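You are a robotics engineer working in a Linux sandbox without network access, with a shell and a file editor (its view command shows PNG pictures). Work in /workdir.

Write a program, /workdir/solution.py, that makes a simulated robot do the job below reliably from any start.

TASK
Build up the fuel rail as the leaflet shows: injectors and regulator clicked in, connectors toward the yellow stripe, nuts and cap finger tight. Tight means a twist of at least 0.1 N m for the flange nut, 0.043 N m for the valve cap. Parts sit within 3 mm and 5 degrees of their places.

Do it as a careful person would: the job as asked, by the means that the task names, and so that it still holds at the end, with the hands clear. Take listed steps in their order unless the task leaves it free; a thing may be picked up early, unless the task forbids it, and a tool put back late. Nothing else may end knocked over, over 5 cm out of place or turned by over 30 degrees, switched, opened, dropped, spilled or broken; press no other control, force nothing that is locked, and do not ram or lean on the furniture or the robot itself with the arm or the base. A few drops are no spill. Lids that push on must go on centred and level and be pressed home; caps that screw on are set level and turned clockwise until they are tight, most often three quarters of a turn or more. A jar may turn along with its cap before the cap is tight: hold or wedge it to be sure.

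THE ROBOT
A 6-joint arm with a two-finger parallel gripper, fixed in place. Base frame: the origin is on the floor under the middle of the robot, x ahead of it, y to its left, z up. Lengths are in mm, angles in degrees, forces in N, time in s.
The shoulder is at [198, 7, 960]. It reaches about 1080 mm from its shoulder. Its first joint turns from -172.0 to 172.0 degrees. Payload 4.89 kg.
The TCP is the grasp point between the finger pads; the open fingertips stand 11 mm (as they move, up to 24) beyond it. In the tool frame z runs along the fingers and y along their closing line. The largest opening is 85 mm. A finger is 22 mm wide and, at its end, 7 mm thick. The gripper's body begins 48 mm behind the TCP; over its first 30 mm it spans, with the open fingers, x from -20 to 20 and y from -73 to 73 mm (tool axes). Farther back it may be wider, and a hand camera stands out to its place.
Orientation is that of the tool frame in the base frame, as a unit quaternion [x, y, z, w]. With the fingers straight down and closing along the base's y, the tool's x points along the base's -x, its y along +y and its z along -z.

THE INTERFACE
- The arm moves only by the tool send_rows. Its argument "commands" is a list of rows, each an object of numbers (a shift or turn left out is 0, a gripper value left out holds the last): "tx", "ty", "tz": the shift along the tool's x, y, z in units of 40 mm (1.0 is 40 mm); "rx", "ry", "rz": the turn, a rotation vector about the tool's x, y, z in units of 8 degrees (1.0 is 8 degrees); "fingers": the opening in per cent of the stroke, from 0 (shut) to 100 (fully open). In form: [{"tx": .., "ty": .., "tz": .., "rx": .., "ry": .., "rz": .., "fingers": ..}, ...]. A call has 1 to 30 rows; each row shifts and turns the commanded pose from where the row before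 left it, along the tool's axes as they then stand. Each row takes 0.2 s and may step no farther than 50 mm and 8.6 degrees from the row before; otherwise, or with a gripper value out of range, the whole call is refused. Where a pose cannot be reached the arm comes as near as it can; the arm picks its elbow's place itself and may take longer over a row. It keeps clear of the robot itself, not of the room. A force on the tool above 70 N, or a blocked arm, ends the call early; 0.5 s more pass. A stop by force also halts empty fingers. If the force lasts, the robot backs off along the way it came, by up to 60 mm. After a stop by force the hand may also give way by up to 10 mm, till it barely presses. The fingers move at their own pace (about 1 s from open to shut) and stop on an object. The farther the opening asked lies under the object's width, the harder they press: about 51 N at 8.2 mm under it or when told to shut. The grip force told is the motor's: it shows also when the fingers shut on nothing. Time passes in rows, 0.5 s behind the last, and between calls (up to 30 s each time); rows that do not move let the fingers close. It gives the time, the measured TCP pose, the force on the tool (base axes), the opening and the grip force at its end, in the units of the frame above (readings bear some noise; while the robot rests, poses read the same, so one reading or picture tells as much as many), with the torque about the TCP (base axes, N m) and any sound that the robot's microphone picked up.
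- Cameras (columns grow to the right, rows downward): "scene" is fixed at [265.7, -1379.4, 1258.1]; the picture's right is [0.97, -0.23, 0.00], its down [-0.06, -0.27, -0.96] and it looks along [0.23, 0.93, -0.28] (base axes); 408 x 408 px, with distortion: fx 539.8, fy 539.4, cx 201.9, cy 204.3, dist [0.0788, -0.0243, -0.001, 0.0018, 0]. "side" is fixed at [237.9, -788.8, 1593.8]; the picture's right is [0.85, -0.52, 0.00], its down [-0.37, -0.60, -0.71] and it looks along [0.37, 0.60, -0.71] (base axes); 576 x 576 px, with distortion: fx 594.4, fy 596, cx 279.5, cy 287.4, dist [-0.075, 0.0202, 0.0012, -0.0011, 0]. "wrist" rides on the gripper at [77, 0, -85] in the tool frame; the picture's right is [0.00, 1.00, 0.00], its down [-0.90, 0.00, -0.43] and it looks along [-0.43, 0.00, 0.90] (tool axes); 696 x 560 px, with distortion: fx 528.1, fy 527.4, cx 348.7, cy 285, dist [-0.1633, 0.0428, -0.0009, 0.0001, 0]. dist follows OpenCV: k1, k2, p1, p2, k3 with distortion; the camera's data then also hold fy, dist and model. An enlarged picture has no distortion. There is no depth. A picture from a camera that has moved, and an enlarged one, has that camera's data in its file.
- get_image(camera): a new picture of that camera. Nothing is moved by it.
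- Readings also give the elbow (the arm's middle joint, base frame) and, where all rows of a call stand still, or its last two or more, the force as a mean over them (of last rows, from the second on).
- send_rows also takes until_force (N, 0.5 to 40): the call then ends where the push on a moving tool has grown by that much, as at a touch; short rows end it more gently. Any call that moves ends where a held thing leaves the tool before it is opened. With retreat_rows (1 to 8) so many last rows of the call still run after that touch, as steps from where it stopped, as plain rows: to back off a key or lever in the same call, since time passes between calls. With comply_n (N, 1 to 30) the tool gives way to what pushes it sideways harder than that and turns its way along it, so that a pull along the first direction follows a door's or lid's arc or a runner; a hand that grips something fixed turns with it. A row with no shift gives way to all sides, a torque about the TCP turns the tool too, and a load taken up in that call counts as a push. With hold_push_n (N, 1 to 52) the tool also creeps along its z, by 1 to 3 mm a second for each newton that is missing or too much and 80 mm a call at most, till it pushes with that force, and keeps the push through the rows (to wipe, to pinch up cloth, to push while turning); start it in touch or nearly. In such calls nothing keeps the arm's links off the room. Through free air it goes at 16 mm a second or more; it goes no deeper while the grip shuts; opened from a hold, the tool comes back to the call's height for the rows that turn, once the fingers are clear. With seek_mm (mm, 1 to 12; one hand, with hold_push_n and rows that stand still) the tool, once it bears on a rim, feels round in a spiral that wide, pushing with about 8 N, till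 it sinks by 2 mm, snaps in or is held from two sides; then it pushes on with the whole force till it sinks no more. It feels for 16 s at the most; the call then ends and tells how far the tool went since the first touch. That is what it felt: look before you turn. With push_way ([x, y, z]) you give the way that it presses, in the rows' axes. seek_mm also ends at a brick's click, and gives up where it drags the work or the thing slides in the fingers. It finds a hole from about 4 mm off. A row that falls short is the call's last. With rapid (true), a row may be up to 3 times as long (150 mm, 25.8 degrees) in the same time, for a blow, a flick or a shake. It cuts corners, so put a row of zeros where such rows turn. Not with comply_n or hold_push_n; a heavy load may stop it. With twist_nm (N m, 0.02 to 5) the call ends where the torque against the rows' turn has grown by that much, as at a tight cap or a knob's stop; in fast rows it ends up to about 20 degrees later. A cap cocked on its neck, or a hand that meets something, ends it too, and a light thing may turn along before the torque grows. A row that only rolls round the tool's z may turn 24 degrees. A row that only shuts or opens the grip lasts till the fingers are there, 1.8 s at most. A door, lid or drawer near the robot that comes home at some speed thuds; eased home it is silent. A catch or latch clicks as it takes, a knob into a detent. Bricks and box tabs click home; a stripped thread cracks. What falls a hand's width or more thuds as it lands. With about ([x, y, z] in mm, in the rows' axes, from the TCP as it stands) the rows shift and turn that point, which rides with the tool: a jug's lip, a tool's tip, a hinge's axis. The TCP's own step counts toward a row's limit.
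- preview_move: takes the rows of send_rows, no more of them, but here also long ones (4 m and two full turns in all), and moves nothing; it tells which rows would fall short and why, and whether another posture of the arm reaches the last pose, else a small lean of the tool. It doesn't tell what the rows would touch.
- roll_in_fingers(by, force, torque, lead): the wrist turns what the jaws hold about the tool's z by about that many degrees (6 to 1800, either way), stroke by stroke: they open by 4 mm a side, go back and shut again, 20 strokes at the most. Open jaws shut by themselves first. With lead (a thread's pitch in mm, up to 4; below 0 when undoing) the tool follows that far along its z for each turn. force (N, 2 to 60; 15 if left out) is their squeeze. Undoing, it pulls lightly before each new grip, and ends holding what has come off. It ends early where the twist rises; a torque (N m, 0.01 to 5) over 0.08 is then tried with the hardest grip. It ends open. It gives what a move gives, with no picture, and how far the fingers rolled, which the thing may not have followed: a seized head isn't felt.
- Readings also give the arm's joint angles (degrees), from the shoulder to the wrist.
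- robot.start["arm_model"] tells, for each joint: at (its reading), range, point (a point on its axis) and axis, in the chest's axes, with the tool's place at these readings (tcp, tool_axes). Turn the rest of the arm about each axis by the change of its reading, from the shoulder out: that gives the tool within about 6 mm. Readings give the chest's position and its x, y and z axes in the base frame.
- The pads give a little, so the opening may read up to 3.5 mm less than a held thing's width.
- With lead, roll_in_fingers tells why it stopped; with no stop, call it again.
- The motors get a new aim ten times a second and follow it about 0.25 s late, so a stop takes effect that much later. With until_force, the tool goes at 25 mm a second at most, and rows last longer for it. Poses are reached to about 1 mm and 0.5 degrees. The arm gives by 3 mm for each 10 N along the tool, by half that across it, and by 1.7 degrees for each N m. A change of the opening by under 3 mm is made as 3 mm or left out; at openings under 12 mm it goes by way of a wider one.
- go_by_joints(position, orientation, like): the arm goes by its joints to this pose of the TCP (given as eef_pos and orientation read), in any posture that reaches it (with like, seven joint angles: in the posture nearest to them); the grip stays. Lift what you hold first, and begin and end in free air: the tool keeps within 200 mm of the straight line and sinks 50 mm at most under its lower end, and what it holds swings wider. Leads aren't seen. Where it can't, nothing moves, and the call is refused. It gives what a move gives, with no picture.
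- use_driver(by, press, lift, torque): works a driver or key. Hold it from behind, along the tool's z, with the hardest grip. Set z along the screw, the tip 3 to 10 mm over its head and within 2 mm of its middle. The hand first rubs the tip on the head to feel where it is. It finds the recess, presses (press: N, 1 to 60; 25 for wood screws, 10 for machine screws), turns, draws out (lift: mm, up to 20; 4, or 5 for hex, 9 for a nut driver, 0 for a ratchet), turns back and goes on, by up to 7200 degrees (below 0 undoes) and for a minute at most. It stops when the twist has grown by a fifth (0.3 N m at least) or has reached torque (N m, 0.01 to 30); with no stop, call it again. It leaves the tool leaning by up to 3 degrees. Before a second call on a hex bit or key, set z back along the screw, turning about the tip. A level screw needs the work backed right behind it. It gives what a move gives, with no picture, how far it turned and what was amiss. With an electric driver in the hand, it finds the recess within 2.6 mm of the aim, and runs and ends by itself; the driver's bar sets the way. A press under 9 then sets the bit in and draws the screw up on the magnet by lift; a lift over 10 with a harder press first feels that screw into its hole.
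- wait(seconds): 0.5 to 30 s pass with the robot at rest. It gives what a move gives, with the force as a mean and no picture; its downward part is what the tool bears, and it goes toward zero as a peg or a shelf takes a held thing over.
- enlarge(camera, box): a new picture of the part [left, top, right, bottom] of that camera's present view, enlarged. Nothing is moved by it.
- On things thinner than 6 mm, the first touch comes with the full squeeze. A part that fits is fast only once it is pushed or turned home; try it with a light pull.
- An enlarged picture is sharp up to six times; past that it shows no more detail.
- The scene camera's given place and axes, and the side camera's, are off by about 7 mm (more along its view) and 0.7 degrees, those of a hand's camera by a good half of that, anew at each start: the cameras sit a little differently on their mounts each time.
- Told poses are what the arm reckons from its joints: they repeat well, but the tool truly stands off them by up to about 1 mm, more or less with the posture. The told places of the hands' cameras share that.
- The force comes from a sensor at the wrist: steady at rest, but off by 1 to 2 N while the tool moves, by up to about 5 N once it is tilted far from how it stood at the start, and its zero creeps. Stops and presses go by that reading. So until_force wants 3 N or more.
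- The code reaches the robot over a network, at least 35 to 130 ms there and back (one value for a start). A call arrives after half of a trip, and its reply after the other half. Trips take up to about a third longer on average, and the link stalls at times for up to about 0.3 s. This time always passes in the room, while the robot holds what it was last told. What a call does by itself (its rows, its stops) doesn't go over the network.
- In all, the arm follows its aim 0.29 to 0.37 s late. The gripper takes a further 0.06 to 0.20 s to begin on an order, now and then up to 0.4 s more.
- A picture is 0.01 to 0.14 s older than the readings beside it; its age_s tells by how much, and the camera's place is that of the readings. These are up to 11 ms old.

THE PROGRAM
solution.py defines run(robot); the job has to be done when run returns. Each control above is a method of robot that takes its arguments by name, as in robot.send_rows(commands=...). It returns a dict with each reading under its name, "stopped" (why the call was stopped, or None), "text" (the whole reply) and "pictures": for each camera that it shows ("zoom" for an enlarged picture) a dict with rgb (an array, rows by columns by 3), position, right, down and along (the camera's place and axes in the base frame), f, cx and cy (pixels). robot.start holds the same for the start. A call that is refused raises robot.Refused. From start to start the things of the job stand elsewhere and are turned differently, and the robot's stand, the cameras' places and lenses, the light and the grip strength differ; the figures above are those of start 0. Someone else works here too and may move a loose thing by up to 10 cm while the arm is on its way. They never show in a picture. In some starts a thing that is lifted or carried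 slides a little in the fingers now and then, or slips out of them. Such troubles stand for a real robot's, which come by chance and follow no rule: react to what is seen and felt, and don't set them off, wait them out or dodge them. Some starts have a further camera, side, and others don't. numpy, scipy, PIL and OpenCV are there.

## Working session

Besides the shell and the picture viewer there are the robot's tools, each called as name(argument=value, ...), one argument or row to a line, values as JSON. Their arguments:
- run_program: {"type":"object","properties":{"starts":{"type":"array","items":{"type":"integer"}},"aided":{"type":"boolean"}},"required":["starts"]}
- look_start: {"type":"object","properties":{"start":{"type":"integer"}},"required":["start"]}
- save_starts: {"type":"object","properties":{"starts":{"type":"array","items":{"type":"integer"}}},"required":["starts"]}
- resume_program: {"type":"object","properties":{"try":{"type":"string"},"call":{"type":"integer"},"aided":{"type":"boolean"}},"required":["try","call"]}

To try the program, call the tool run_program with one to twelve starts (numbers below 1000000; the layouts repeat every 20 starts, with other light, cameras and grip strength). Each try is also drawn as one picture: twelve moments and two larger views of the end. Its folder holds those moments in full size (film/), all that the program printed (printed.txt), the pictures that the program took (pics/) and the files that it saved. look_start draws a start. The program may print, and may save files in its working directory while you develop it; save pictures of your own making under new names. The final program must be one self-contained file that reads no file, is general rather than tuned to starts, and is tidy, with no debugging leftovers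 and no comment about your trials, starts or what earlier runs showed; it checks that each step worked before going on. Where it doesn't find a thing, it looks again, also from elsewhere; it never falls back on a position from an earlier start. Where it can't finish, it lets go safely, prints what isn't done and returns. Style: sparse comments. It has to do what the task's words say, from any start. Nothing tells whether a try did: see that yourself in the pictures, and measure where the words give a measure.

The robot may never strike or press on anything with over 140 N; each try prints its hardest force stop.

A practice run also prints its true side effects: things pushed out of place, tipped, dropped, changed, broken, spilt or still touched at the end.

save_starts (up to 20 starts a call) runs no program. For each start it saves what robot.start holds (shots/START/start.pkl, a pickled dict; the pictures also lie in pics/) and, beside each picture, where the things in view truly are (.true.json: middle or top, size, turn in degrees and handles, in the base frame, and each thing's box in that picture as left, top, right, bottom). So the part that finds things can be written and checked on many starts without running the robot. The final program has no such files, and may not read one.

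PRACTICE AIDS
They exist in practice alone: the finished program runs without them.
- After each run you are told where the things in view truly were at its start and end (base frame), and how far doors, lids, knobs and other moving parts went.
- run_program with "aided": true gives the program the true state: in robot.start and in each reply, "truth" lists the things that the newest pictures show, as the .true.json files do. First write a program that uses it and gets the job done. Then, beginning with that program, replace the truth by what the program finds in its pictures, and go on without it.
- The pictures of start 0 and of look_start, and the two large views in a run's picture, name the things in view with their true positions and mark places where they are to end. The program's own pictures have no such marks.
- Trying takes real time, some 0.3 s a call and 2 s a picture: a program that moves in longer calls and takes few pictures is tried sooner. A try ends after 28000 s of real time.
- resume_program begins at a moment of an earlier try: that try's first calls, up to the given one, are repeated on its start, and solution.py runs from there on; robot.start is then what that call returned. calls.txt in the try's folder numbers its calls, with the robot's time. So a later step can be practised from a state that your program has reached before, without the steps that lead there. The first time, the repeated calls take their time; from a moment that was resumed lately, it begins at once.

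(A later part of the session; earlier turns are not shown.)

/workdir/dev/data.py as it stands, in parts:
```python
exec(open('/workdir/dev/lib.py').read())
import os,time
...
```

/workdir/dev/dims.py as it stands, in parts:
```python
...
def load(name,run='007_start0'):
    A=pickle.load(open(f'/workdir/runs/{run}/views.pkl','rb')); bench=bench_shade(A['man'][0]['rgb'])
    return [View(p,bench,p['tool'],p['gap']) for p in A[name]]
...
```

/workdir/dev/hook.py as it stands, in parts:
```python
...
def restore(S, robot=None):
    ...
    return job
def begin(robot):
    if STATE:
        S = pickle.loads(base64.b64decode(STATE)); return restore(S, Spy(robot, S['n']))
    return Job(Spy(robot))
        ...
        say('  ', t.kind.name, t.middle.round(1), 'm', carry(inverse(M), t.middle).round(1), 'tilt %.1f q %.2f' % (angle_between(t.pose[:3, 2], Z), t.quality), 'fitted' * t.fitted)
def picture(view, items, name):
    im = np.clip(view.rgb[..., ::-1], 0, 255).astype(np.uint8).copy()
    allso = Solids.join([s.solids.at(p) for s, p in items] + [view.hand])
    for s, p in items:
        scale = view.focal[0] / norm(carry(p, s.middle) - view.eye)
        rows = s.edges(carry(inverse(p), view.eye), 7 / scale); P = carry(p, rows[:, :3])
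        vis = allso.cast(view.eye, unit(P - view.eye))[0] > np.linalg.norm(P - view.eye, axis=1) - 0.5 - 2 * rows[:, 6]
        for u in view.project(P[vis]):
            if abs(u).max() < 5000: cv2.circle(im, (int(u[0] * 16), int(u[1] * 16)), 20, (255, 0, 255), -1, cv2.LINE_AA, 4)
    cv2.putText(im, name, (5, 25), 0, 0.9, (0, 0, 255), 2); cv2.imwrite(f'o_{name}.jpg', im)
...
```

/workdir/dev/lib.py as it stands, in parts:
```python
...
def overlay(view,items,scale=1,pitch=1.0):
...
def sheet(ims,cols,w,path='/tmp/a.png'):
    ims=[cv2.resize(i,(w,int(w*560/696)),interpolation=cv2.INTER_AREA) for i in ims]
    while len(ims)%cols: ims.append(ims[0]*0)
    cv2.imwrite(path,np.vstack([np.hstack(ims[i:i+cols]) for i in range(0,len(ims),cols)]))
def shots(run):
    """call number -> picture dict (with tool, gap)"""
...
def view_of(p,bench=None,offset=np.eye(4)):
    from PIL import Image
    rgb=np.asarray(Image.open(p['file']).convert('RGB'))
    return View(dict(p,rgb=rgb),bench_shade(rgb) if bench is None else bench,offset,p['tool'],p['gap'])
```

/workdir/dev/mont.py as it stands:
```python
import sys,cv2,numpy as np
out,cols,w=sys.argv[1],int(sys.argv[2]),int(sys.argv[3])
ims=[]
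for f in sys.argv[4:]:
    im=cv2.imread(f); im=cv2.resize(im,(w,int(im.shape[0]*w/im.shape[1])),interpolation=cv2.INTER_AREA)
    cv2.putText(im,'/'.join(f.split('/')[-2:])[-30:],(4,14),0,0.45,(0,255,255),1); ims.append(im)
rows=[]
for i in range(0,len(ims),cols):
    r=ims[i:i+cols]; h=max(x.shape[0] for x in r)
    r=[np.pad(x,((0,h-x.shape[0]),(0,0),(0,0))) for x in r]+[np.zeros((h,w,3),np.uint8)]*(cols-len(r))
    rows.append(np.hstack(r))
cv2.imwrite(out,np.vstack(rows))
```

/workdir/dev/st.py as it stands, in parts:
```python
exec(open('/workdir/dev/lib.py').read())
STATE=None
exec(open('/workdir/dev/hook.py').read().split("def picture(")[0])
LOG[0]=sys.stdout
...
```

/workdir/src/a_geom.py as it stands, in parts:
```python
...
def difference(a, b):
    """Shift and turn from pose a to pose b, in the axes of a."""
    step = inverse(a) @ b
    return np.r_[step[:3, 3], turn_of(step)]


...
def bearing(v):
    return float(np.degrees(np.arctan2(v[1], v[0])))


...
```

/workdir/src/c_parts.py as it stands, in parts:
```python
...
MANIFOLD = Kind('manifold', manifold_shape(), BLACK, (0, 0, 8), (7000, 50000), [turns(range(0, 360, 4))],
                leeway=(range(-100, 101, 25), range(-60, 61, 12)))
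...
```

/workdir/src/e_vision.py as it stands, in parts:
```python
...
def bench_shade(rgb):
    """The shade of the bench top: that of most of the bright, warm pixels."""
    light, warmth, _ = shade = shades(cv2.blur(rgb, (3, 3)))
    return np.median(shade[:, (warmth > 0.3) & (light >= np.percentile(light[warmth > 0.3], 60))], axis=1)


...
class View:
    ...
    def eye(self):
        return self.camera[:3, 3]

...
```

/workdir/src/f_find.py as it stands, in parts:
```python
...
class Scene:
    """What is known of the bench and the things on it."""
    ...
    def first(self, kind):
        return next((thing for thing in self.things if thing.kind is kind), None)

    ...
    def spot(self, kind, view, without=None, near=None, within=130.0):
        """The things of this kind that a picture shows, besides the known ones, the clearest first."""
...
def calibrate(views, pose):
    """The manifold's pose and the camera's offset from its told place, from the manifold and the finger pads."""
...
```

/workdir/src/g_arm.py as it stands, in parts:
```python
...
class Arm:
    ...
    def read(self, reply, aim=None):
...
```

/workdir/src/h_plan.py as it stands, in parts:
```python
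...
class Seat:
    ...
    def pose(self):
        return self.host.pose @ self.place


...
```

run_program(
  starts=[0,1,2,3,5,7,9,10,25,27],
)

```text
start 0: the program ran to its end; ended at 1494 s after 532 calls; force stops 0; side effects: none; picture: runs/025_start0/film.png
truly, at the start (base frame, mm): fuel rail middle [582.0, 102.0, 763.0], turned -11.0 degrees; green injector middle [664.0, 11.0, 753.0], turned 86.0 degrees; green injector middle [506.0, -239.0, 749.0], turned -16.0 degrees; green injector middle [812.0, 228.0, 749.0], turned 16.0 degrees; green injector middle [499.0, -116.0, 749.0], turned -40.0 degrees; flange nut middle [729.0, -248.0, 745.0], turned 107.0 degrees; flange nut middle [752.0, -479.0, 745.0], turned 52.0 degrees; pressure regulator middle [610.0, -404.0, 759.0], turned 149.0 degrees; valve cap middle [792.0, -400.0, 748.0], turned -31.0 degrees
truly, at the end (base frame, mm): fuel rail middle [622.0, -160.0, 859.0], turned -90.0 degrees; green injector middle [603.0, -205.0, 812.0], turned -90.0 degrees; green injector middle [603.0, -135.0, 812.0], turned -91.0 degrees; green injector middle [603.0, -275.0, 812.0], turned -90.0 degrees; green injector middle [603.0, -65.0, 812.0], turned -89.0 degrees; flange nut middle [638.0, -240.0, 875.0], turned 12.0 degrees; flange nut middle [638.0, -100.0, 875.0], turned 47.0 degrees; pressure regulator middle [609.0, -295.0, 897.0], turned -164.0 degrees; valve cap middle [609.0, -45.0, 882.0], turned -75.0 degrees; leaflet middle [941.0, -82.0, 873.0], turned -83.0 degrees
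Setback: the rail is not in the fingers.
Setback: the flange nut is not in the fingers.
Setback: the regulator is not in the fingers.
Setback: the valve cap is not in the fingers.
Setback: the valve cap is not where it was.
The fuel rail is built up.
robot time 1494.1 calls 532

start 1: the program ran to its end; ended at 1569 s after 556 calls; force stops 0; side effects: none; picture: runs/025_start1/film.png
truly, at the start (base frame, mm): fuel rail middle [728.0, 297.0, 763.0], turned 95.0 degrees; green injector middle [505.0, 216.0, 749.0], turned -135.0 degrees; green injector middle [742.0, 63.0, 749.0], turned -79.0 degrees; green injector middle [554.0, 420.0, 749.0], turned 81.0 degrees; green injector middle [464.0, 23.0, 749.0], turned 119.0 degrees; flange nut middle [518.0, -69.0, 745.0], turned 114.0 degrees; flange nut middle [438.0, -104.0, 745.0], turned 69.0 degrees; pressure regulator middle [765.0, -246.0, 758.0], turned 79.0 degrees; valve cap middle [726.0, -385.0, 748.0], turned 62.0 degrees
truly, at the end (base frame, mm): fuel rail middle [622.0, -10.0, 859.0], turned -90.0 degrees; green injector middle [603.0, 15.0, 812.0], turned -89.0 degrees; green injector middle [603.0, -55.0, 812.0], turned -91.0 degrees; green injector middle [603.0, -125.0, 812.0], turned -90.0 degrees; green injector middle [603.0, 85.0, 812.0], turned -90.0 degrees; flange nut middle [638.0, -90.0, 875.0], turned 135.0 degrees; flange nut middle [638.0, 50.0, 875.0], turned 76.0 degrees; pressure regulator middle [609.0, -145.0, 897.0], turned 110.0 degrees; valve cap middle [609.0, 105.0, 882.0], turned 150.0 degrees; leaflet middle [941.0, 108.0, 873.0], turned -101.0 degrees
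Setback: the hand does not get to the injector.
Setback: the rail is not in the fingers.
Setback: the rail is not where it was.
Setback: the flange nut is not in the fingers.
Setback: the regulator is not in the fingers.
Setback: the valve cap is not in the fingers.
Setback: the hand does not get to the valve cap.
The fuel rail is built up.
robot time 1568.5 calls 556

start 2: the program ran to its end; ended at 1463 s after 508 calls; force stops 0; side effects: none; picture: runs/025_start2/film.png
truly, at the start (base frame, mm): fuel rail middle [395.0, 161.0, 763.0], turned 106.0 degrees; green injector middle [654.0, 153.0, 749.0], turned 169.0 degrees; green injector middle [644.0, -26.0, 753.0], turned 8.0 degrees; green injector middle [695.0, 251.0, 749.0], turned 29.0 degrees; green injector middle [567.0, 117.0, 749.0], turned -156.0 degrees; flange nut middle [475.0, -349.0, 745.0], turned -14.0 degrees; flange nut middle [778.0, -371.0, 745.0], turned 159.0 degrees; pressure regulator middle [688.0, -283.0, 758.0], turned -7.0 degrees; valve cap middle [706.0, -531.0, 748.0], turned 4.0 degrees
truly, at the end (base frame, mm): fuel rail middle [572.0, -110.0, 859.0], turned -90.0 degrees; green injector middle [553.0, -15.0, 812.0], turned -90.0 degrees; green injector middle [553.0, -155.0, 812.0], turned -88.0 degrees; green injector middle [553.0, -225.0, 812.0], turned -90.0 degrees; green injector middle [553.0, -85.0, 812.0], turned -90.0 degrees; flange nut middle [588.0, -50.0, 875.0], turned 104.0 degrees; flange nut middle [588.0, -190.0, 875.0], turned 132.0 degrees; pressure regulator middle [559.0, -245.0, 897.0], turned 97.0 degrees; valve cap middle [559.0, 5.0, 882.0], turned 168.0 degrees; leaflet middle [894.0, -118.0, 873.0],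 turned -78.0 degrees
Setback: the rail is not in the fingers.
Setback: the flange nut is not in the fingers.
Setback: the regulator is not in the fingers.
Setback: the valve cap is not in the fingers.
The fuel rail is built up.
robot time 1463.5 calls 508

start 3: the program ran to its end; ended at 1615 s after 985 calls; force stops 0; side effects: none; picture: runs/025_start3/film.png
truly, at the start (base frame, mm): fuel rail middle [558.0, -255.0, 763.0], turned -37.0 degrees; green injector middle [590.0, -68.0, 749.0], turned -36.0 degrees; green injector middle [563.0, -422.0, 749.0], turned 77.0 degrees; green injector middle [706.0, -116.0, 750.0], turned 58.0 degrees; green injector middle [504.0, -525.0, 749.0], turned 149.0 degrees; flange nut middle [43.0, -713.0, 745.0], turned -18.0 degrees; flange nut middle [142.0, -654.0, 745.0], turned 34.0 degrees; pressure regulator middle [368.0, -346.0, 759.0], turned 138.0 degrees; valve cap middle [317.0, -398.0, 748.0], turned 30.0 degrees
truly, at the end (base frame, mm): fuel rail middle [433.0, -447.0, 859.0], turned -135.0 degrees; green injector middle [487.0, -366.0, 812.0], turned -135.0 degrees; green injector middle [437.0, -416.0, 812.0], turned -135.0 degrees; green injector middle [338.0, -515.0, 812.0], turned -136.0 degrees; green injector middle [388.0, -465.0, 812.0], turned -137.0 degrees; flange nut middle [387.0, -515.0, 875.0], turned 0.0 degrees; flange nut middle [120.0, -658.0, 748.0], turned 37.0 degrees; pressure regulator middle [368.0, -346.0, 759.0], turned 138.0 degrees; valve cap middle [317.0, -398.0, 748.0], turned 30.0 degrees
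Setback: the rail is not in the fingers.
Setback: the rail is not where it was.
Setback: the flange nut is not in the fingers.
Setback: the hand does not get to the flange nut.
Setback: the hand does not get to the flange nut.
Setback: the hand does not get to the flange nut.
Setback: the hand does not get to the flange nut.
Setback: the hand does not get to the flange nut.
Setback: the hand does not get to the flange nut.
Setback: the hand does not get to the flange nut.
Setback: the hand does not get to the flange nut.
Setback: the hand does not get to the flange nut.
Stopped: the hand does not get to the flange nut.
Could not stand back: the arm does not get where it should.
Not fitted: 1 x flange nut, 1 x regulator, 1 x valve cap
robot time 1614.7 calls 985

start 5: the program ran to its end; ended at 1576 s after 520 calls; force stops 0; side effects: none; picture: runs/025_start5/film.png
truly, at the start (base frame, mm): fuel rail middle [439.0, 28.0, 763.0], turned -115.0 degrees; green injector middle [660.0, 352.0, 749.0], turned -10.0 degrees; green injector middle [671.0, 131.0, 749.0], turned 136.0 degrees; green injector middle [584.0, 57.0, 755.0], turned 90.0 degrees; green injector middle [632.0, 265.0, 749.0], turned 127.0 degrees; flange nut middle [533.0, -357.0, 745.0], turned 1.0 degrees; flange nut middle [712.0, -212.0, 745.0], turned -172.0 degrees; pressure regulator middle [694.0, -117.0, 758.0], turned -27.0 degrees; valve cap middle [508.0, -483.0, 748.0], turned -134.0 degrees; leaflet middle [864.0, -230.0, 873.0], turned -84.0 degrees
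truly, at the end (base frame, mm): fuel rail middle [572.0, -110.0, 859.0], turned -90.0 degrees; green injector middle [553.0, -15.0, 812.0], turned -89.0 degrees; green injector middle [553.0, -155.0, 812.0], turned -90.0 degrees; green injector middle [553.0, -85.0, 812.0], turned -90.0 degrees; green injector middle [553.0, -225.0, 812.0], turned -90.0 degrees; flange nut middle [588.0, -50.0, 875.0], turned 17.0 degrees; flange nut middle [588.0, -190.0, 875.0], turned 165.0 degrees; pressure regulator middle [559.0, -245.0, 897.0], turned 165.0 degrees; valve cap middle [559.0, 5.0, 882.0], turned -125.0 degrees
Setback: the injector is not where the fingers sought it.
Setback: the rail is not in the fingers.
Setback: the flange nut is not in the fingers.
Setback: the regulator is not where it was.
Setback: the regulator is not in the fingers.
Setback: the valve cap is not in the fingers.
The fuel rail is built up.
robot time 1575.8 calls 520

start 7: the program ran to its end; ended at 1095 s after 446 calls; force stops 0; side effects: fr nut0 on the floor; picture: runs/025_start7/film.png
truly, at the start (base frame, mm): fuel rail middle [715.0, 322.0, 763.0], turned -2.0 degrees; green injector middle [625.0, 574.0, 749.0], turned 85.0 degrees; green injector middle [772.0, 226.0, 749.0], turned 90.0 degrees; green injector middle [717.0, 536.0, 749.0], turned 104.0 degrees; green injector middle [736.0, 139.0, 754.0], turned -30.0 degrees; flange nut middle [501.0, 15.0, 745.0], turned -105.0 degrees; flange nut middle [752.0, -262.0, 745.0], turned -169.0 degrees; pressure regulator middle [793.0, 59.0, 758.0], turned -163.0 degrees; valve cap middle [614.0, -181.0, 748.0], turned -159.0 degrees
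truly, at the end (base frame, mm): fuel rail middle [672.0, 90.0, 859.0], turned -90.0 degrees; green injector middle [653.0, -25.0, 812.0], turned -91.0 degrees; green injector middle [653.0, 115.0, 812.0], turned -89.0 degrees; green injector middle [653.0, 45.0, 812.0], turned -89.0 degrees; green injector middle [653.0, 185.0, 812.0], turned -89.0 degrees; flange nut middle [172.0, -496.0, 5.0], turned -114.0 degrees; flange nut middle [688.0, 10.0, 875.0], turned -166.0 degrees; pressure regulator middle [793.0, 59.0, 758.0], turned -163.0 degrees; valve cap middle [614.0, -181.0, 748.0], turned -159.0 degrees
Setback: the rail is not in the fingers.
Setback: the flange nut is not in the fingers.
Setback: no loose flange nut is to be seen.
Setback: no loose flange nut is to be seen.
Setback: there is no room to take the flange nut.
Setback: there is no room to take the flange nut.
Setback: there is no room to take the flange nut.
Setback: there is no room to take the flange nut.
Setback: there is no room to take the flange nut.
Setback: the flange nut is not where it was.
Setback: no loose flange nut is to be seen.
Stopped: no loose flange nut is to be seen.
Not fitted: 1 x flange nut, 1 x regulator, 1 x valve cap
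robot time 1094.9 calls 446

start 9: the program ran to its end; ended at 206 s after 78 calls; force stops 0; side effects: none; picture: runs/025_start9/film.png
truly, at the start (base frame, mm): fuel rail middle [689.0, 37.0, 763.0], turned 4.0 degrees; green injector middle [542.0, 335.0, 749.0], turned -172.0 degrees; green injector middle [885.0, 113.0, 749.0], turned 141.0 degrees; green injector middle [651.0, 286.0, 749.0], turned 80.0 degrees; green injector middle [596.0, 137.0, 749.0], turned -38.0 degrees; flange nut middle [616.0, -378.0, 745.0], turned 85.0 degrees; flange nut middle [538.0, -290.0, 745.0], turned -7.0 degrees; pressure regulator middle [679.0, -375.0, 758.0], turned 44.0 degrees; valve cap middle [576.0, -166.0, 748.0], turned 66.0 degrees
truly, at the end (base frame, mm): fuel rail middle [689.0, 37.0, 763.0], turned 4.0 degrees; green injector middle [542.0, 335.0, 749.0], turned -172.0 degrees; green injector middle [885.0, 113.0, 749.0], turned 141.0 degrees; green injector middle [651.0, 286.0, 749.0], turned 80.0 degrees; green injector middle [596.0, 137.0, 749.0], turned -38.0 degrees; flange nut middle [616.0, -378.0, 745.0], turned 85.0 degrees; flange nut middle [538.0, -290.0, 745.0], turned -7.0 degrees; pressure regulator middle [679.0, -375.0, 758.0], turned 44.0 degrees; valve cap middle [576.0, -166.0, 748.0], turned 66.0 degrees
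Stopped: the manifold is not to be seen.
Not fitted: 4 x injector, 1 x rail, 2 x flange nut, 1 x regulator, 1 x valve cap
robot time 205.4 calls 78

start 10: the program ran to its end; ended at 1683 s after 588 calls; force stops 0; side effects: none; picture: runs/025_start10/film.png
truly, at the start (base frame, mm): fuel rail middle [413.0, 87.0, 763.0], turned 87.0 degrees; green injector middle [654.0, 250.0, 749.0], turned -177.0 degrees; green injector middle [523.0, 405.0, 749.0], turned -29.0 degrees; green injector middle [679.0, 49.0, 749.0], turned 150.0 degrees; green injector middle [490.0, -8.0, 755.0], turned -156.0 degrees; flange nut middle [700.0, -210.0, 745.0], turned -173.0 degrees; flange nut middle [554.0, -287.0, 745.0], turned 119.0 degrees; pressure regulator middle [420.0, -189.0, 758.0], turned 125.0 degrees; valve cap middle [448.0, -265.0, 748.0], turned -142.0 degrees; leaflet middle [846.0, -55.0, 873.0], turned -87.0 degrees
truly, at the end (base frame, mm): fuel rail middle [572.0, -60.0, 859.0], turned -90.0 degrees; green injector middle [553.0, 35.0, 812.0], turned -91.0 degrees; green injector middle [553.0, -105.0, 812.0], turned -90.0 degrees; green injector middle [553.0, -35.0, 812.0], turned -91.0 degrees; green injector middle [553.0, -175.0, 812.0], turned -89.0 degrees; flange nut middle [588.0, -140.0, 875.0], turned 163.0 degrees; flange nut middle [588.0, 0.0, 875.0], turned 134.0 degrees; pressure regulator middle [559.0, -195.0, 897.0], turned -135.0 degrees; valve cap middle [559.0, 55.0, 882.0], turned -123.0 degrees; leaflet middle [846.0, -55.0, 873.0], turned -87.0 degrees
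Setback: the injector is not in the fingers.
Setback: the injector is not in the fingers.
Setback: the injector is not in the fingers.
Setback: the rail is not in the fingers.
Setback: the rail is not in the fingers.
Setback: the rail is not where it was.
Setback: the rail is not where it was.
Setback: the rail is not in the fingers.
Setback: the flange nut is not in the fingers.
Setback: the regulator is not in the fingers.
Setback: the valve cap is not in the fingers.
The fuel rail is built up.
robot time 1683.0 calls 588

start 25: the program ran to its end; ended at 1581 s after 627 calls; force stops 0; side effects: fr cap on the floor; picture: runs/025_start25/film.png
truly, at the start (base frame, mm): fuel rail middle [439.0, 28.0, 763.0], turned -115.0 degrees; green injector middle [659.0, 353.0, 749.0], turned -10.0 degrees; green injector middle [671.0, 131.0, 749.0], turned 136.0 degrees; green injector middle [584.0, 58.0, 755.0], turned 90.0 degrees; green injector middle [632.0, 265.0, 749.0], turned 127.0 degrees; flange nut middle [533.0, -357.0, 745.0], turned 1.0 degrees; flange nut middle [712.0, -212.0, 745.0], turned -172.0 degrees; pressure regulator middle [694.0, -117.0, 758.0], turned -27.0 degrees; valve cap middle [508.0, -483.0, 748.0], turned -134.0 degrees
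truly, at the end (base frame, mm): fuel rail middle [572.0, -110.0, 859.0], turned -90.0 degrees; green injector middle [553.0, -225.0, 812.0], turned -91.0 degrees; green injector middle [553.0, -155.0, 812.0], turned -90.0 degrees; green injector middle [553.0, -85.0, 812.0], turned -90.0 degrees; green injector middle [553.0, -15.0, 812.0], turned -91.0 degrees; flange nut middle [588.0, -50.0, 875.0], turned 0.0 degrees; flange nut middle [588.0, -190.0, 875.0], turned 106.0 degrees; pressure regulator middle [559.0, -245.0, 897.0], turned 70.0 degrees; valve cap middle [1001.0, -710.0, 8.0], turned -124.0 degrees; silicone can middle [970.0, 400.0, 847.0], turned -111.0 degrees
Setback: the injector is not where it was.
Setback: the rail is not in the fingers.
Setback: the rail is not where it was.
Setback: the arm does not get where it should.
Setback: the rail is not where it was.
Setback: the flange nut is not in the fingers.
Setback: the regulator is not in the fingers.
Setback: the valve cap is not in the fingers.
Setback: no loose valve cap is to be seen.
Setback: no loose valve cap is to be seen.
Setback: no loose valve cap is to be seen.
Setback: no loose valve cap is to be seen.
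Setback: no loose valve cap is to be seen.
Setback: no loose valve cap is to be seen.
Setback: no loose valve cap is to be seen.
Setback: no loose valve cap is to be seen.
Stopped: no loose valve cap is to be seen.
Not fitted: 1 x valve cap
robot time 1581.2 calls 627

start 27: the program ran to its end; ended at 1203 s after 528 calls; force stops 0; side effects: fr nut0 on the floor; picture: runs/025_start27/film.png
truly, at the start (base frame, mm): fuel rail middle [715.0, 322.0, 763.0], turned -2.0 degrees; green injector middle [625.0, 574.0, 749.0], turned 85.0 degrees; green injector middle [772.0, 225.0, 749.0], turned 90.0 degrees; green injector middle [717.0, 535.0, 749.0], turned 104.0 degrees; green injector middle [736.0, 138.0, 754.0], turned -30.0 degrees; flange nut middle [501.0, 15.0, 745.0], turned -105.0 degrees; flange nut middle [752.0, -262.0, 745.0], turned -169.0 degrees; pressure regulator middle [793.0, 59.0, 758.0], turned -163.0 degrees; valve cap middle [614.0, -182.0, 748.0], turned -159.0 degrees
truly, at the end (base frame, mm): fuel rail middle [672.0, 90.0, 859.0], turned -90.0 degrees; green injector middle [653.0, -25.0, 812.0], turned -91.0 degrees; green injector middle [653.0, 115.0, 812.0], turned -89.0 degrees; green injector middle [653.0, 45.0, 812.0], turned -90.0 degrees; green injector middle [653.0, 185.0, 812.0], turned -90.0 degrees; flange nut middle [463.0, 529.0, 8.0], turned 120.0 degrees; flange nut middle [688.0, 10.0, 875.0], turned -167.0 degrees; pressure regulator middle [793.0, 59.0, 758.0], turned -163.0 degrees; valve cap middle [614.0, -182.0, 748.0], turned -159.0 degrees; leaflet middle [1001.0, 170.0, 873.0], turned -95.0 degrees; silicone can middle [1070.0, 600.0, 847.0], turned -111.0 degrees
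Setback: the rail is not in the fingers.
Setback: the flange nut is not in the fingers.
Setback: no loose flange nut is to be seen.
Setback: no loose flange nut is to be seen.
Setback: no loose flange nut is to be seen.
Setback: no loose flange nut is to be seen.
Setback: no loose flange nut is to be seen.
Setback: there is no room to take the flange nut.
Setback: there is no room to take the flange nut.
Setback: there is no room to take the flange nut.
Setback: there is no room to take the flange nut.
Stopped: there is no room to take the flange nut.
Not fitted: 1 x flange nut, 1 x regulator, 1 x valve cap
robot time 1203.2 calls 528
```

```bash
cd /workdir && head -30 runs/025_start9/log.txt | cut -c1-250; ls runs/025_start9/pics | grep png | head -40 | tr '\n' ' '; head -12 runs/023_start9/log.txt | cut -c1-250; python3 dev/mont.py /tmp/m.jpg 4 450 $(ls runs/025_start9/pics/*wrist.png | head -8)
```

```text
1 2.7 rows commands=9 -> [457.7, 3.0, 1221.6] F [-0.2, -1.1, -1.7] gap 85.0 0.0  | 
3 7.3 rows commands=7 -> [606.3, -122.5, 1126.5] F [-0.6, -0.9, -0.6] gap 85.0 0.1  | 
5 12.3 rows commands=14 -> [653.4, -41.0, 1130.7] F [0.6, -1.5, 2.2] gap 85.0 0.1  | 
7 15.9 rows commands=14 -> [631.8, -301.7, 1131.1] F [0.5, 2.6, 1.5] gap 85.0 0.0  | 
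9 22.2 rows commands=24 -> [451.1, -341.6, 1230.4] F [0.7, -3.2, -0.3] gap 85.0 0.0  | 
11 29.6 rows commands=10 -> [698.4, -166.5, 1130.0] F [-0.5, -3.1, -1.2] gap 85.0 0.1  | 
13 34.5 rows commands=14 -> [654.0, -38.4, 1131.6] F [0.6, -2.1, 2.1] gap 85.0 0.0  | 
15 38.3 rows commands=14 -> [631.9, -300.3, 1131.6] F [0.4, 2.6, 1.2] gap 85.0 0.1  | 
17 45.6 rows commands=30 -> [533.2, 230.5, 1224.3] F [-0.5, -1.2, -2.9] gap 85.0 0.1  | 
18 46.7 rows commands=2 -> [520.3, 242.2, 1230.2] F [-0.5, -1.7, -2.6] gap 85.0 0.1  | 
20 53.6 rows commands=14 -> [693.2, -172.7, 1130.1] F [-0.2, -2.9, -0.9] gap 85.0 0.1  | 
22 58.6 rows commands=14 -> [653.8, -39.2, 1131.1] F [0.7, -1.5, 2.3] gap 85.0 0.1  | 
24 62.2 rows commands=14 -> [632.2, -300.2, 1131.5] F [0.0, 2.8, 1.4] gap 85.0 0.1  | 
26 67.7 rows commands=20 -> [185.9, -499.2, 1231.4] F [0.9, -2.7, 1.3] gap 85.0 0.0  | 
28 76.9 rows commands=30 -> [299.1, 457.2, 1231.5] F [-0.6, 0.8, -2.8] gap 85.0 0.1  | 
29 77.8 rows commands=1 -> [299.3, 457.2, 1231.5] F [-0.6, 0.8, -2.7] gap 85.0 0.1  | 
31 87.8 rows commands=30 -> [197.5, -492.5, 1231.4] F [0.3, -2.2, 1.7] gap 85.0 0.0  | 
32 89.4 rows commands=9 -> [5.7, -507.3, 1231.9] F [0.1, -2.2, 1.9] gap 85.0 0.1  | out of reach, approached as far as the arm can: row 5 (row 5: the arm would meet the robot's body; short by 9.0 mm and 1.0 degrees)
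33 91.2 rows commands=5 -> [4.5, -507.2, 1231.8] F [0.7, -1.5, 2.4] gap 85.0 0.1  | out of reach, approached as far as the arm can: row 1 (row 1: the arm would meet the robot's body; short by 33.0 mm and 4.0 degrees)
34 92.0 rows commands=5 -> [3.6, -506.5, 1231.8] F [0.7, -1.6, 2.4] gap 85.0 0.0  | out of reach, approached as far as the arm can: row 1 (row 1: the arm would meet the robot's body; short by 31.0 mm and 4.0 degrees)
35 93.5 rows commands=4 -> [-2.6, -476.1, 1217.4] F [0.5, -2.2, 1.8] gap 85.0 0.0  | 
37 103.1 rows commands=30 -> [437.5, 332.8, 1228.5] F [-0.4, -0.4, -2.5] gap 85.0 0.0  | 
38 106.4 rows commands=13 -> [-4.6, 508.6, 1233.3] F [0.3, 2.0, -1.2] gap 85.0 0.0  | 
39 107.5 rows commands=2 -> [-5.0, 507.8, 1231.1] F [0.2, 2.1, -1.5] gap 85.0 0.2  | 
41 116.1 rows commands=27 -> [675.4, -24.5, 1221.6] F [0.0, -0.5, -1.0] gap 85.0 0.1  | 
43 119.5 rows commands=6 -> [692.2, -173.3, 1130.3] F [-0.2, -2.9, -1.0] gap 85.0 0.0  | 
45 124.4 rows commands=14 -> [652.4, -40.0, 1132.0] F [0.5, -1.4, 2.9] gap 85.0 0.1  | 
47 128.0 rows commands=14 -> [630.8, -300.5, 1132.4] F [1.0, 3.3, 1.5] gap 85.0 0.0  | 
49 134.1 rows commands=23 -> [539.9, -378.8, 1222.3] F [-0.1, -1.2, -0.5] gap 85.0 0.2  | 
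50 135.1 rows commands=2 -> [541.5, -377.1, 1221.7] F [-0.6, -1.8, -0.1] gap 85.0 0.0  | 
000_scene.png 000_side.png 000_wrist.png 002_wrist.png 005_wrist.png 007_wrist.png 010_wrist.png 013_wrist.png 016_wrist.png 018_wrist.png 021_wrist.png 025_wrist.png 028_wrist.png 030_wrist.png 033_wrist.png 036_wrist.png 040_wrist.png 048_wrist.png 053_wrist.png 056_wrist.png 058_wrist.png 061_wrist.png 063_wrist.png 067_wrist.png 069_wrist.png 072_wrist.png 074_wrist.png 078_wrist.png 081_wrist.png 085_wrist.png 100_wrist.png 1 2.6 rows commands=9 -> [457.3, 3.1, 1222.2] F [-0.1, -0.5, -1.6] gap 85.0 0.0  | 
3 6.5 rows commands=7 -> [606.3, -122.7, 1126.4] F [-0.6, -0.7, -0.7] gap 85.0 0.1  | 
5 11.0 rows commands=14 -> [652.4, -45.3, 1130.9] F [0.0, -1.4, 2.6] gap 85.0 0.1  | 
7 14.6 rows commands=14 -> [631.7, -306.3, 1131.6] F [0.2, 3.0, 1.3] gap 85.0 0.0  | 
9 18.6 rows commands=8 -> [664.9, -551.4, 1168.9] F [0.3, 2.2, 2.4] gap 85.0 0.0  | 
  scan 13 new [('regulator block', np.float64(1.0)), ('regulator', np.float64(0.75)), ('flange nut', np.float64(0.84))] gone [] 6.5s
14 29.0 rows commands=14 -> [698.0, -202.5, 1168.3] F [0.4, -2.3, 1.8] gap 85.0 0.1  | 
  scan 18 new [('rail', np.float64(0.63)), ('valve cap', np.float64(0.79)), ('flange nut', np.float64(0.82))] gone [] 3.7s
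19 36.5 rows commands=11 -> [697.4, 177.8, 1168.8] F [0.6, -1.8, 2.1] gap 85.0 0.0  | 
  scan 24 new [('injector block', np.float64(0.99)), ('injector', np.float64(0.78)), ('injector', np.float64(0.8)), ('injector', np.float64(0.75))] gone [] 10.1s
25 49.8 rows commands=7 -> [564.7, 247.6, 1028.8] F [0.7, -2.3, 1.9] gap 85.0 0.2  | 
  scan 26 new [] gone [] 0.2s
```

View /tmp/m.jpg

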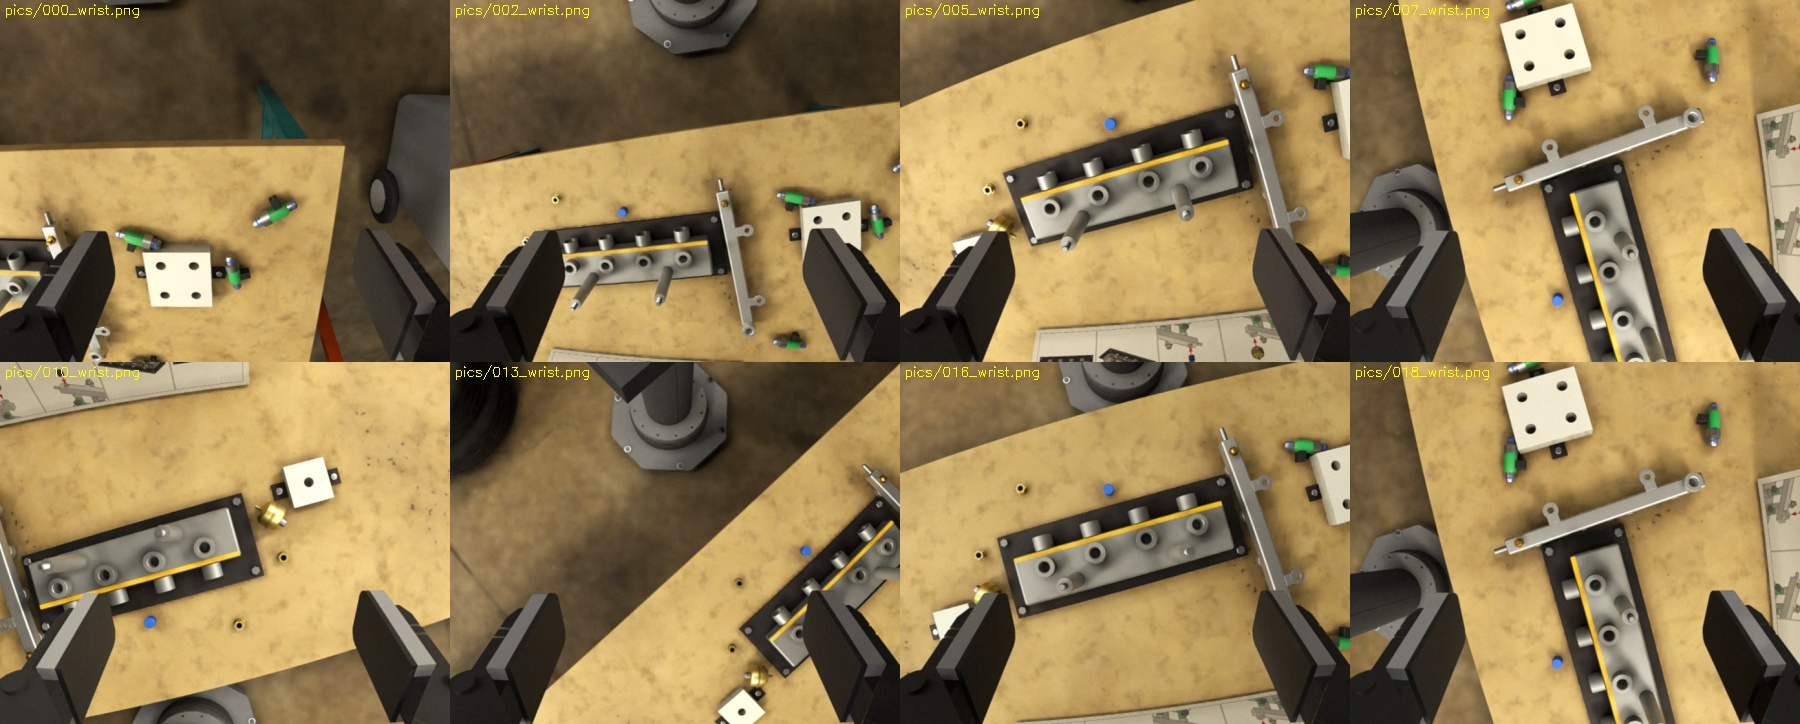

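```bash
cd /workdir && cat dev/lib.py; sed -n 1,149p src/e_vision.py
```

```text
import sys,pickle,json
exec(''.join(open('/workdir/src/'+f).read() for f in sorted(__import__('os').listdir('/workdir/src')) if f.endswith('.py')))
np.set_printoptions(precision=2,suppress=True,linewidth=150)
NONE=Solids.join([])
def overlay(view,items,scale=1,pitch=1.0):
    im=cv2.resize(np.clip(view.rgb[...,::-1],0,255).astype(np.uint8),None,fx=scale,fy=scale,interpolation=cv2.INTER_CUBIC).copy()
    allso=Solids.join([s.solids.at(p) for s,p in items])
    for s,p in items:
        rows=s.edges(carry(inverse(p),view.eye),pitch); P=carry(p,rows[:,:3])
        if not len(P): continue
        vis=allso.cast(view.eye,unit(P-view.eye))[0]>np.linalg.norm(P-view.eye,axis=1)-0.5-2*rows[:,6]
        for u in (view.project(P[vis])+0.5)*scale-0.5:
            if abs(u).max()<5000: cv2.circle(im,(int(u[0]*16),int(u[1]*16)),16,(255,0,255),-1,cv2.LINE_AA,4)
    return im
def sheet(ims,cols,w,path='/tmp/a.png'):
    ims=[cv2.resize(i,(w,int(w*560/696)),interpolation=cv2.INTER_AREA) for i in ims]
    while len(ims)%cols: ims.append(ims[0]*0)
    cv2.imwrite(path,np.vstack([np.hstack(ims[i:i+cols]) for i in range(0,len(ims),cols)]))
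def shots(run):
    """call number -> picture dict (with tool, gap)"""
    from PIL import Image; import glob
    S=pickle.load(open(f'/workdir/runs/{run}/shots.pkl','rb'))
    F=[f for f in sorted(glob.glob(f'/workdir/runs/{run}/pics/*.png')) if '/000_' not in f]
    for (n,p),f in zip(S.items(),F[len(F)-len(S):]):
        p['file']=f
        p['tool']=frame(Rotation.from_quat(p['orientation']).as_matrix(),p['eef_pos']); p['zoom']='dist' not in p
    return S
def view_of(p,bench=None,offset=np.eye(4)):
    from PIL import Image
    rgb=np.asarray(Image.open(p['file']).convert('RGB'))
    return View(dict(p,rgb=rgb),bench_shade(rgb) if bench is None else bench,offset,p['tool'],p['gap'])
# ---------------------------------------------------------------- pictures

def ramp(value, low, high):
    return np.clip((value - low) / (high - low), 0, 1)


def shades(rgb):
    """Brightness, warmth and greenness; the last two hardly depend on the light's strength."""
    red, green, blue = np.moveaxis(np.log(np.asarray(rgb, np.float32) + 8), -1, 0)
    return np.stack([(red + green + blue) / 3, (red + green) / 2 - blue, green - red])


def bench_shade(rgb):
    """The shade of the bench top: that of most of the bright, warm pixels."""
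    light, warmth, _ = shade = shades(cv2.blur(rgb, (3, 3)))
    return np.median(shade[:, (warmth > 0.3) & (light >= np.percentile(light[warmth > 0.3], 60))], axis=1)


def lighting(rgb, bench):
    """The shade that the bench has around each pixel, in this picture's light and exposure."""
    off = shades(cv2.resize(rgb, None, fx=1 / 8, fy=1 / 8, interpolation=cv2.INTER_AREA)) - bench[:, None, None]
    wood = (np.abs(off[1] + 0.17 * off[0]) < 0.1) & (np.abs(off[2]) < 0.1) & (off[0] > -0.75)
    sums = cv2.GaussianBlur(np.dstack([*(off * wood), wood]), (0, 0), 9)
    return np.moveaxis(cv2.resize(bench + sums[..., :3] / (sums[..., 3:] + 0.02), rgb.shape[1::-1]), -1, 0)


def tints_of(rgb, bench):
    """For each stuff, how much each pixel looks like it."""
    light, warmth, greenness = shades(rgb) - lighting(rgb, bench)
    green = ramp(greenness, 0.25, 0.6) * ramp(warmth + greenness / 2, -0.6, -0.3)
    blue = ramp(-warmth, 0.65, 1.0) * (1 - green)
    grey = ramp(-warmth, 0.08, 0.33) * (1 - green) * (1 - blue)
    brass = ramp(greenness + 0.4 * warmth - 0.08 * light, 0.025, 0.08) * ramp(warmth, -0.25, -0.08) * (1 - green)
    wood = (1 - green) * (1 - blue) * (1 - grey) * (1 - brass)
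    tints = {NOTHING: wood, STEEL: grey, GREEN: green, BLUE: blue, BRASS: brass, BLACK: -light / 0.9,
             WHITE: (light - 2 * np.maximum(warmth, -0.5) / 3) / 0.5, YELLOW: ramp(warmth, 0.05, 0.6) * (1 - green)}
    return {stuff: tint.astype(np.float32) for stuff, tint in tints.items()}


class View:
    """A picture with its lens, the told place of its camera and the place of the tool."""

    def __init__(self, picture, bench, offset, tool, gap):
        self.rgb = cv2.GaussianBlur(np.asarray(picture['rgb'], np.float32), (0, 0), 0.8)
        self.told = pointing(picture['along'], picture['right'], picture['position'])
        self.camera, self.tool, self.gap = self.told @ offset, tool, gap
        hand = hand_shape(round(gap)).solids
        self.hand = hand.only(hand.balls[:, 2] > -80).at(tool)
        self.focal = np.array([picture['f'], picture.get('fy', picture['f'])])
        self.centre = np.array([picture['cx'], picture['cy']])
        self.dist = np.array(picture.get('dist', np.zeros(5)), float)
        self.size = np.array(self.rgb.shape[1::-1])
        self.tints = tints_of(self.rgb, bench)

    @property
    def eye(self):
        return self.camera[:3, 3]

    def project(self, points, camera=None):
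        camera = self.camera if camera is None else camera
        local = (points - camera[:3, 3]) @ camera[:3, :3]
        flat = np.clip(local[..., :2] / np.maximum(local[..., 2:], 1e-3), -1.2, 1.2)
        k1, k2, p1, p2, k3 = self.dist
        x, y = flat[..., 0], flat[..., 1]
        r2 = x * x + y * y
        gain = 1 + r2 * (k1 + r2 * (k2 + r2 * k3))
        bent = np.stack([x * gain + 2 * p1 * x * y + p2 * (r2 + 2 * x * x),
                         y * gain + 2 * p2 * x * y + p1 * (r2 + 2 * y * y)], -1)
        return bent * self.focal + self.centre

    def rays(self, pixels):
        matrix = np.array([[self.focal[0], 0, self.centre[0]], [0, self.focal[1], self.centre[1]], [0, 0, 1]])
        flat = cv2.undistortPoints(np.array(pixels, float).reshape(-1, 1, 2), matrix, self.dist).reshape(np.shape(pixels))
        return unit(flat @ self.camera[:3, :2].T + self.camera[:3, 2])

    def on_level(self, pixel, z):
        ray = self.rays(pixel)
        return self.eye + ray * (z - self.eye[2]) / min(ray[2], -0.05)

    def shows(self, pixels, border=2):
        return np.all((pixels >= border) & (pixels <= self.size - 1 - border), axis=-1)


def sample(image, pixels):
    return cv2.remap(image, pixels.astype(np.float32), None, cv2.INTER_LINEAR, borderMode=cv2.BORDER_REPLICATE)


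@dataclass
class Match:
    """Edge points of a shape, and the lines in a picture on which they were found."""
    view: View
    points: np.ndarray
    normals: np.ndarray
    offsets: np.ndarray
    weights: np.ndarray
    scale: float
    sought: float

    def misses(self, pose, camera=None):
        pixels = self.view.project(carry(pose, self.points), camera)
        return ((pixels * self.normals).sum(1) - self.offsets) / self.scale


def match_edges(view, shape, pose, others, reach):
    """Seeks the shape's visible edges in a picture, up to reach (mm) from where the pose puts them."""
    scale = view.focal[0] / max(norm(carry(pose, shape.solids.balls[:, :3].mean(0)) - view.eye), 50)
    rows = shape.edges(carry(inverse(pose), view.eye), max(0.7, 5 / scale))
    rows = rows[view.shows(view.project(carry(pose, rows[:, :3])), 4)]
    points, tangents = carry(pose, rows[:, :3]), rows[:, 3:6] @ pose[:3, :3].T
    distance, rays = np.linalg.norm(points - view.eye, axis=1), unit(points - view.eye)
    across = unit(np.cross(rays, tangents))
    solids = Solids.join([shape.solids.at(pose), others])
    sides = [solids.cast(view.eye, unit(points + way * 0.6 * across - view.eye)) for way in (-1, 1)]
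    hidden = solids.cast(view.eye, rays)[0] < distance - 0.5 - 2 * rows[:, 6]
    keep = ~hidden & (np.abs((rays * tangents).sum(1)) < 0.95)
    if keep.sum() < 5:
        return Match(view, np.zeros((0, 3)), np.zeros((0, 2)), np.zeros(0), np.zeros(0), scale, 0.0)
    rows, points, tangents, across = rows[keep], points[keep], tangents[keep], across[keep]
    before, after = sides[0][1][keep], sides[1][1][keep]

    pixels = view.project(points)
    along = unit(view.project(points + 0.1 * tangents) - pixels)
    normals = along[:, ::-1] * [1, -1]
    normals *= np.sign(((view.project(points + 0.1 * across) - pixels) * normals).sum(1))[:, None]
    span = max(2.0, reach * scale)
    steps = np.arange(-int(span) - 4, int(span) + 5)
    grid = pixels[:, None] + steps[:, None] * normals[:, None]
    colours = np.sqrt(sum(sample(view.rgb, grid + k * along[:, None]) for k in (-1.5, 0, 1.5)) / 3 + 10)
    slope = np.linalg.norm(np.gradient(colours, axis=1), axis=2)
    slope[~view.shows(grid)] = 0

    known = ((before > STEEL) | (after > STEEL)) & (before != after)
    fall, apart = np.zeros_like(slope), int(np.clip(0.5 * scale, 2, 4))
    for stuff in (set(before) | set(after)) - {NOTHING}:
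        tint = sample(view.tints[stuff], grid)
        sign = ((before == stuff).astype(float) - (after == stuff)) * np.where(known & (stuff == STEEL), 0, 1)
        fall += sign[:, None] * (np.roll(tint, apart, 1) - np.roll(tint, -apart, 1))
    gate = np.clip(np.where(known, 0.12, np.where(before == after, 1, 0.6))[:, None] + 1.5 * fall, 0.01, 1)
    peak = (slope >= np.roll(slope, 1, 1)) & (slope > np.roll(slope, -1, 1)) & (np.abs(steps) <= span)
    strength = peak * gate * slope / (slope + 0.5)
    best = np.argmax(strength * np.exp(-(steps / span) ** 2), 1).clip(1, len(steps) - 2)
    i = np.arange(len(best))
    left, top, right = slope[i, best - 1], slope[i, best], slope[i, best + 1]
    found = steps[best] + np.clip(0.5 * (left - right) / np.minimum(left - 2 * top + right, -1e-6), -1, 1)
    worth = np.where(known, 1.0, 0.5)
    weights = worth * np.clip(2.5 * (strength[i, best] - 0.1), 0, 1)
    return Match(view, rows[:, :3], normals, (pixels * normals).sum(1) + found, weights, scale, worth.sum())
```

```bash
cd /workdir && cat > dev/t_cal1.py <<'E'
exec(open('/workdir/dev/lib.py').read())
S=shots('025_start9'); ns=list(S)
sc=Scene()
for k in (0,4,8):
    v0=view_of(S[ns[k]]); from PIL import Image
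    bench=bench_shade(np.asarray(Image.open(S[ns[k]]['file']).convert('RGB')))
    f=sc.spot(MANIFOLD,v0); print([(t.pose[:3,3],bearing(t.pose[:3,0]),t.quality) for t in f])
    views=[view_of(S[n],bench) for n in ns[k+1:k+4]]
    g=sc.spot(MANIFOLD,views[0]); print([(t.pose[:3,3],bearing(t.pose[:3,0]),t.quality) for t in g])
    m,off=calibrate(views,(g+f)[0].pose); print('cal',m.pose[:3,3],bearing(m.pose[:3,0]),m.quality,difference(np.eye(4),off))
    if k==0: sheet([overlay(v,[(MANIFOLD.shape,m.pose)],2,3) for v in views],3,660)
exec(open('/workdir/dev/hook.py').read().split("def picture(")[0].replace("def begin","STATE=None\ndef begin"))
import glob
j=restore(pickle.load(open(sorted(glob.glob('runs/023_start9/state_*'))[0],'rb'))); print(j.scene.first(MANIFOLD).pose[:3,3],j.scene.first(MANIFOLD).quality,difference(np.eye(4),j.offset))
E
python3 dev/t_cal1.py
```

```text
[(array([ 656.6 , -161.68,  740.12]), -89.44129191047318, np.float64(0.5637233721230558)), (array([232.3 ,  80.69, 740.  ]), -83.73998010817732, np.float64(0.0))]
[(array([ 655.54, -158.94,  740.04]), -89.43250863708366, np.float64(0.45337561557558587))]
cal [ 659.3  -167.04  743.63] -90.07092007571754 0.4144062355820692 [-0.36  4.07  4.59 -0.15 -0.52  0.62]
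[(array([ 659.61, -159.47,  740.11]), -89.484754907858, np.float64(0.43002402150442587)), (array([ 169.28, -187.45,  739.99]), 178.90838855702063, np.float64(0.08319252444916338)), (array([ 169.85, -177.4 ,  740.01]), 173.93390463309424, np.float64(0.05278802014985279)), (array([ -34.87, -527.12,  740.  ]), -78.40648216153483, np.float64(0.011603209315087062))]
[(array([ 655.64, -157.07,  740.21]), -89.40917733858099, np.float64(0.4037967806782544))]
cal [ 659.64 -167.52  741.03] -90.1761467714187 0.45536231742814887 [-0.2   4.15  4.66 -0.08 -0.43  0.73]
[(array([ 655.26, -165.07,  739.99]), -89.60791205234402, np.float64(0.22394287542957178)), (array([232.93,  37.46, 740.  ]), -142.5524178247648, np.float64(0.04231444595036261)), (array([732.88, 529.73, 740.  ]), 164.28365153525846, np.float64(0.0))]
[(array([ 655.98, -157.28,  740.29]), -89.40117527496085, np.float64(0.4008139883153275))]
cal [ 659.8  -167.48  743.17] -90.04497536583982 0.4277158719159706 [-0.34  3.89  4.7  -0.1  -0.49  0.59]
[ 659.93 -169.75  738.66] 0.6811208837808842 [-0.49  4.2   4.43 -0.05 -0.53  0.53]
```

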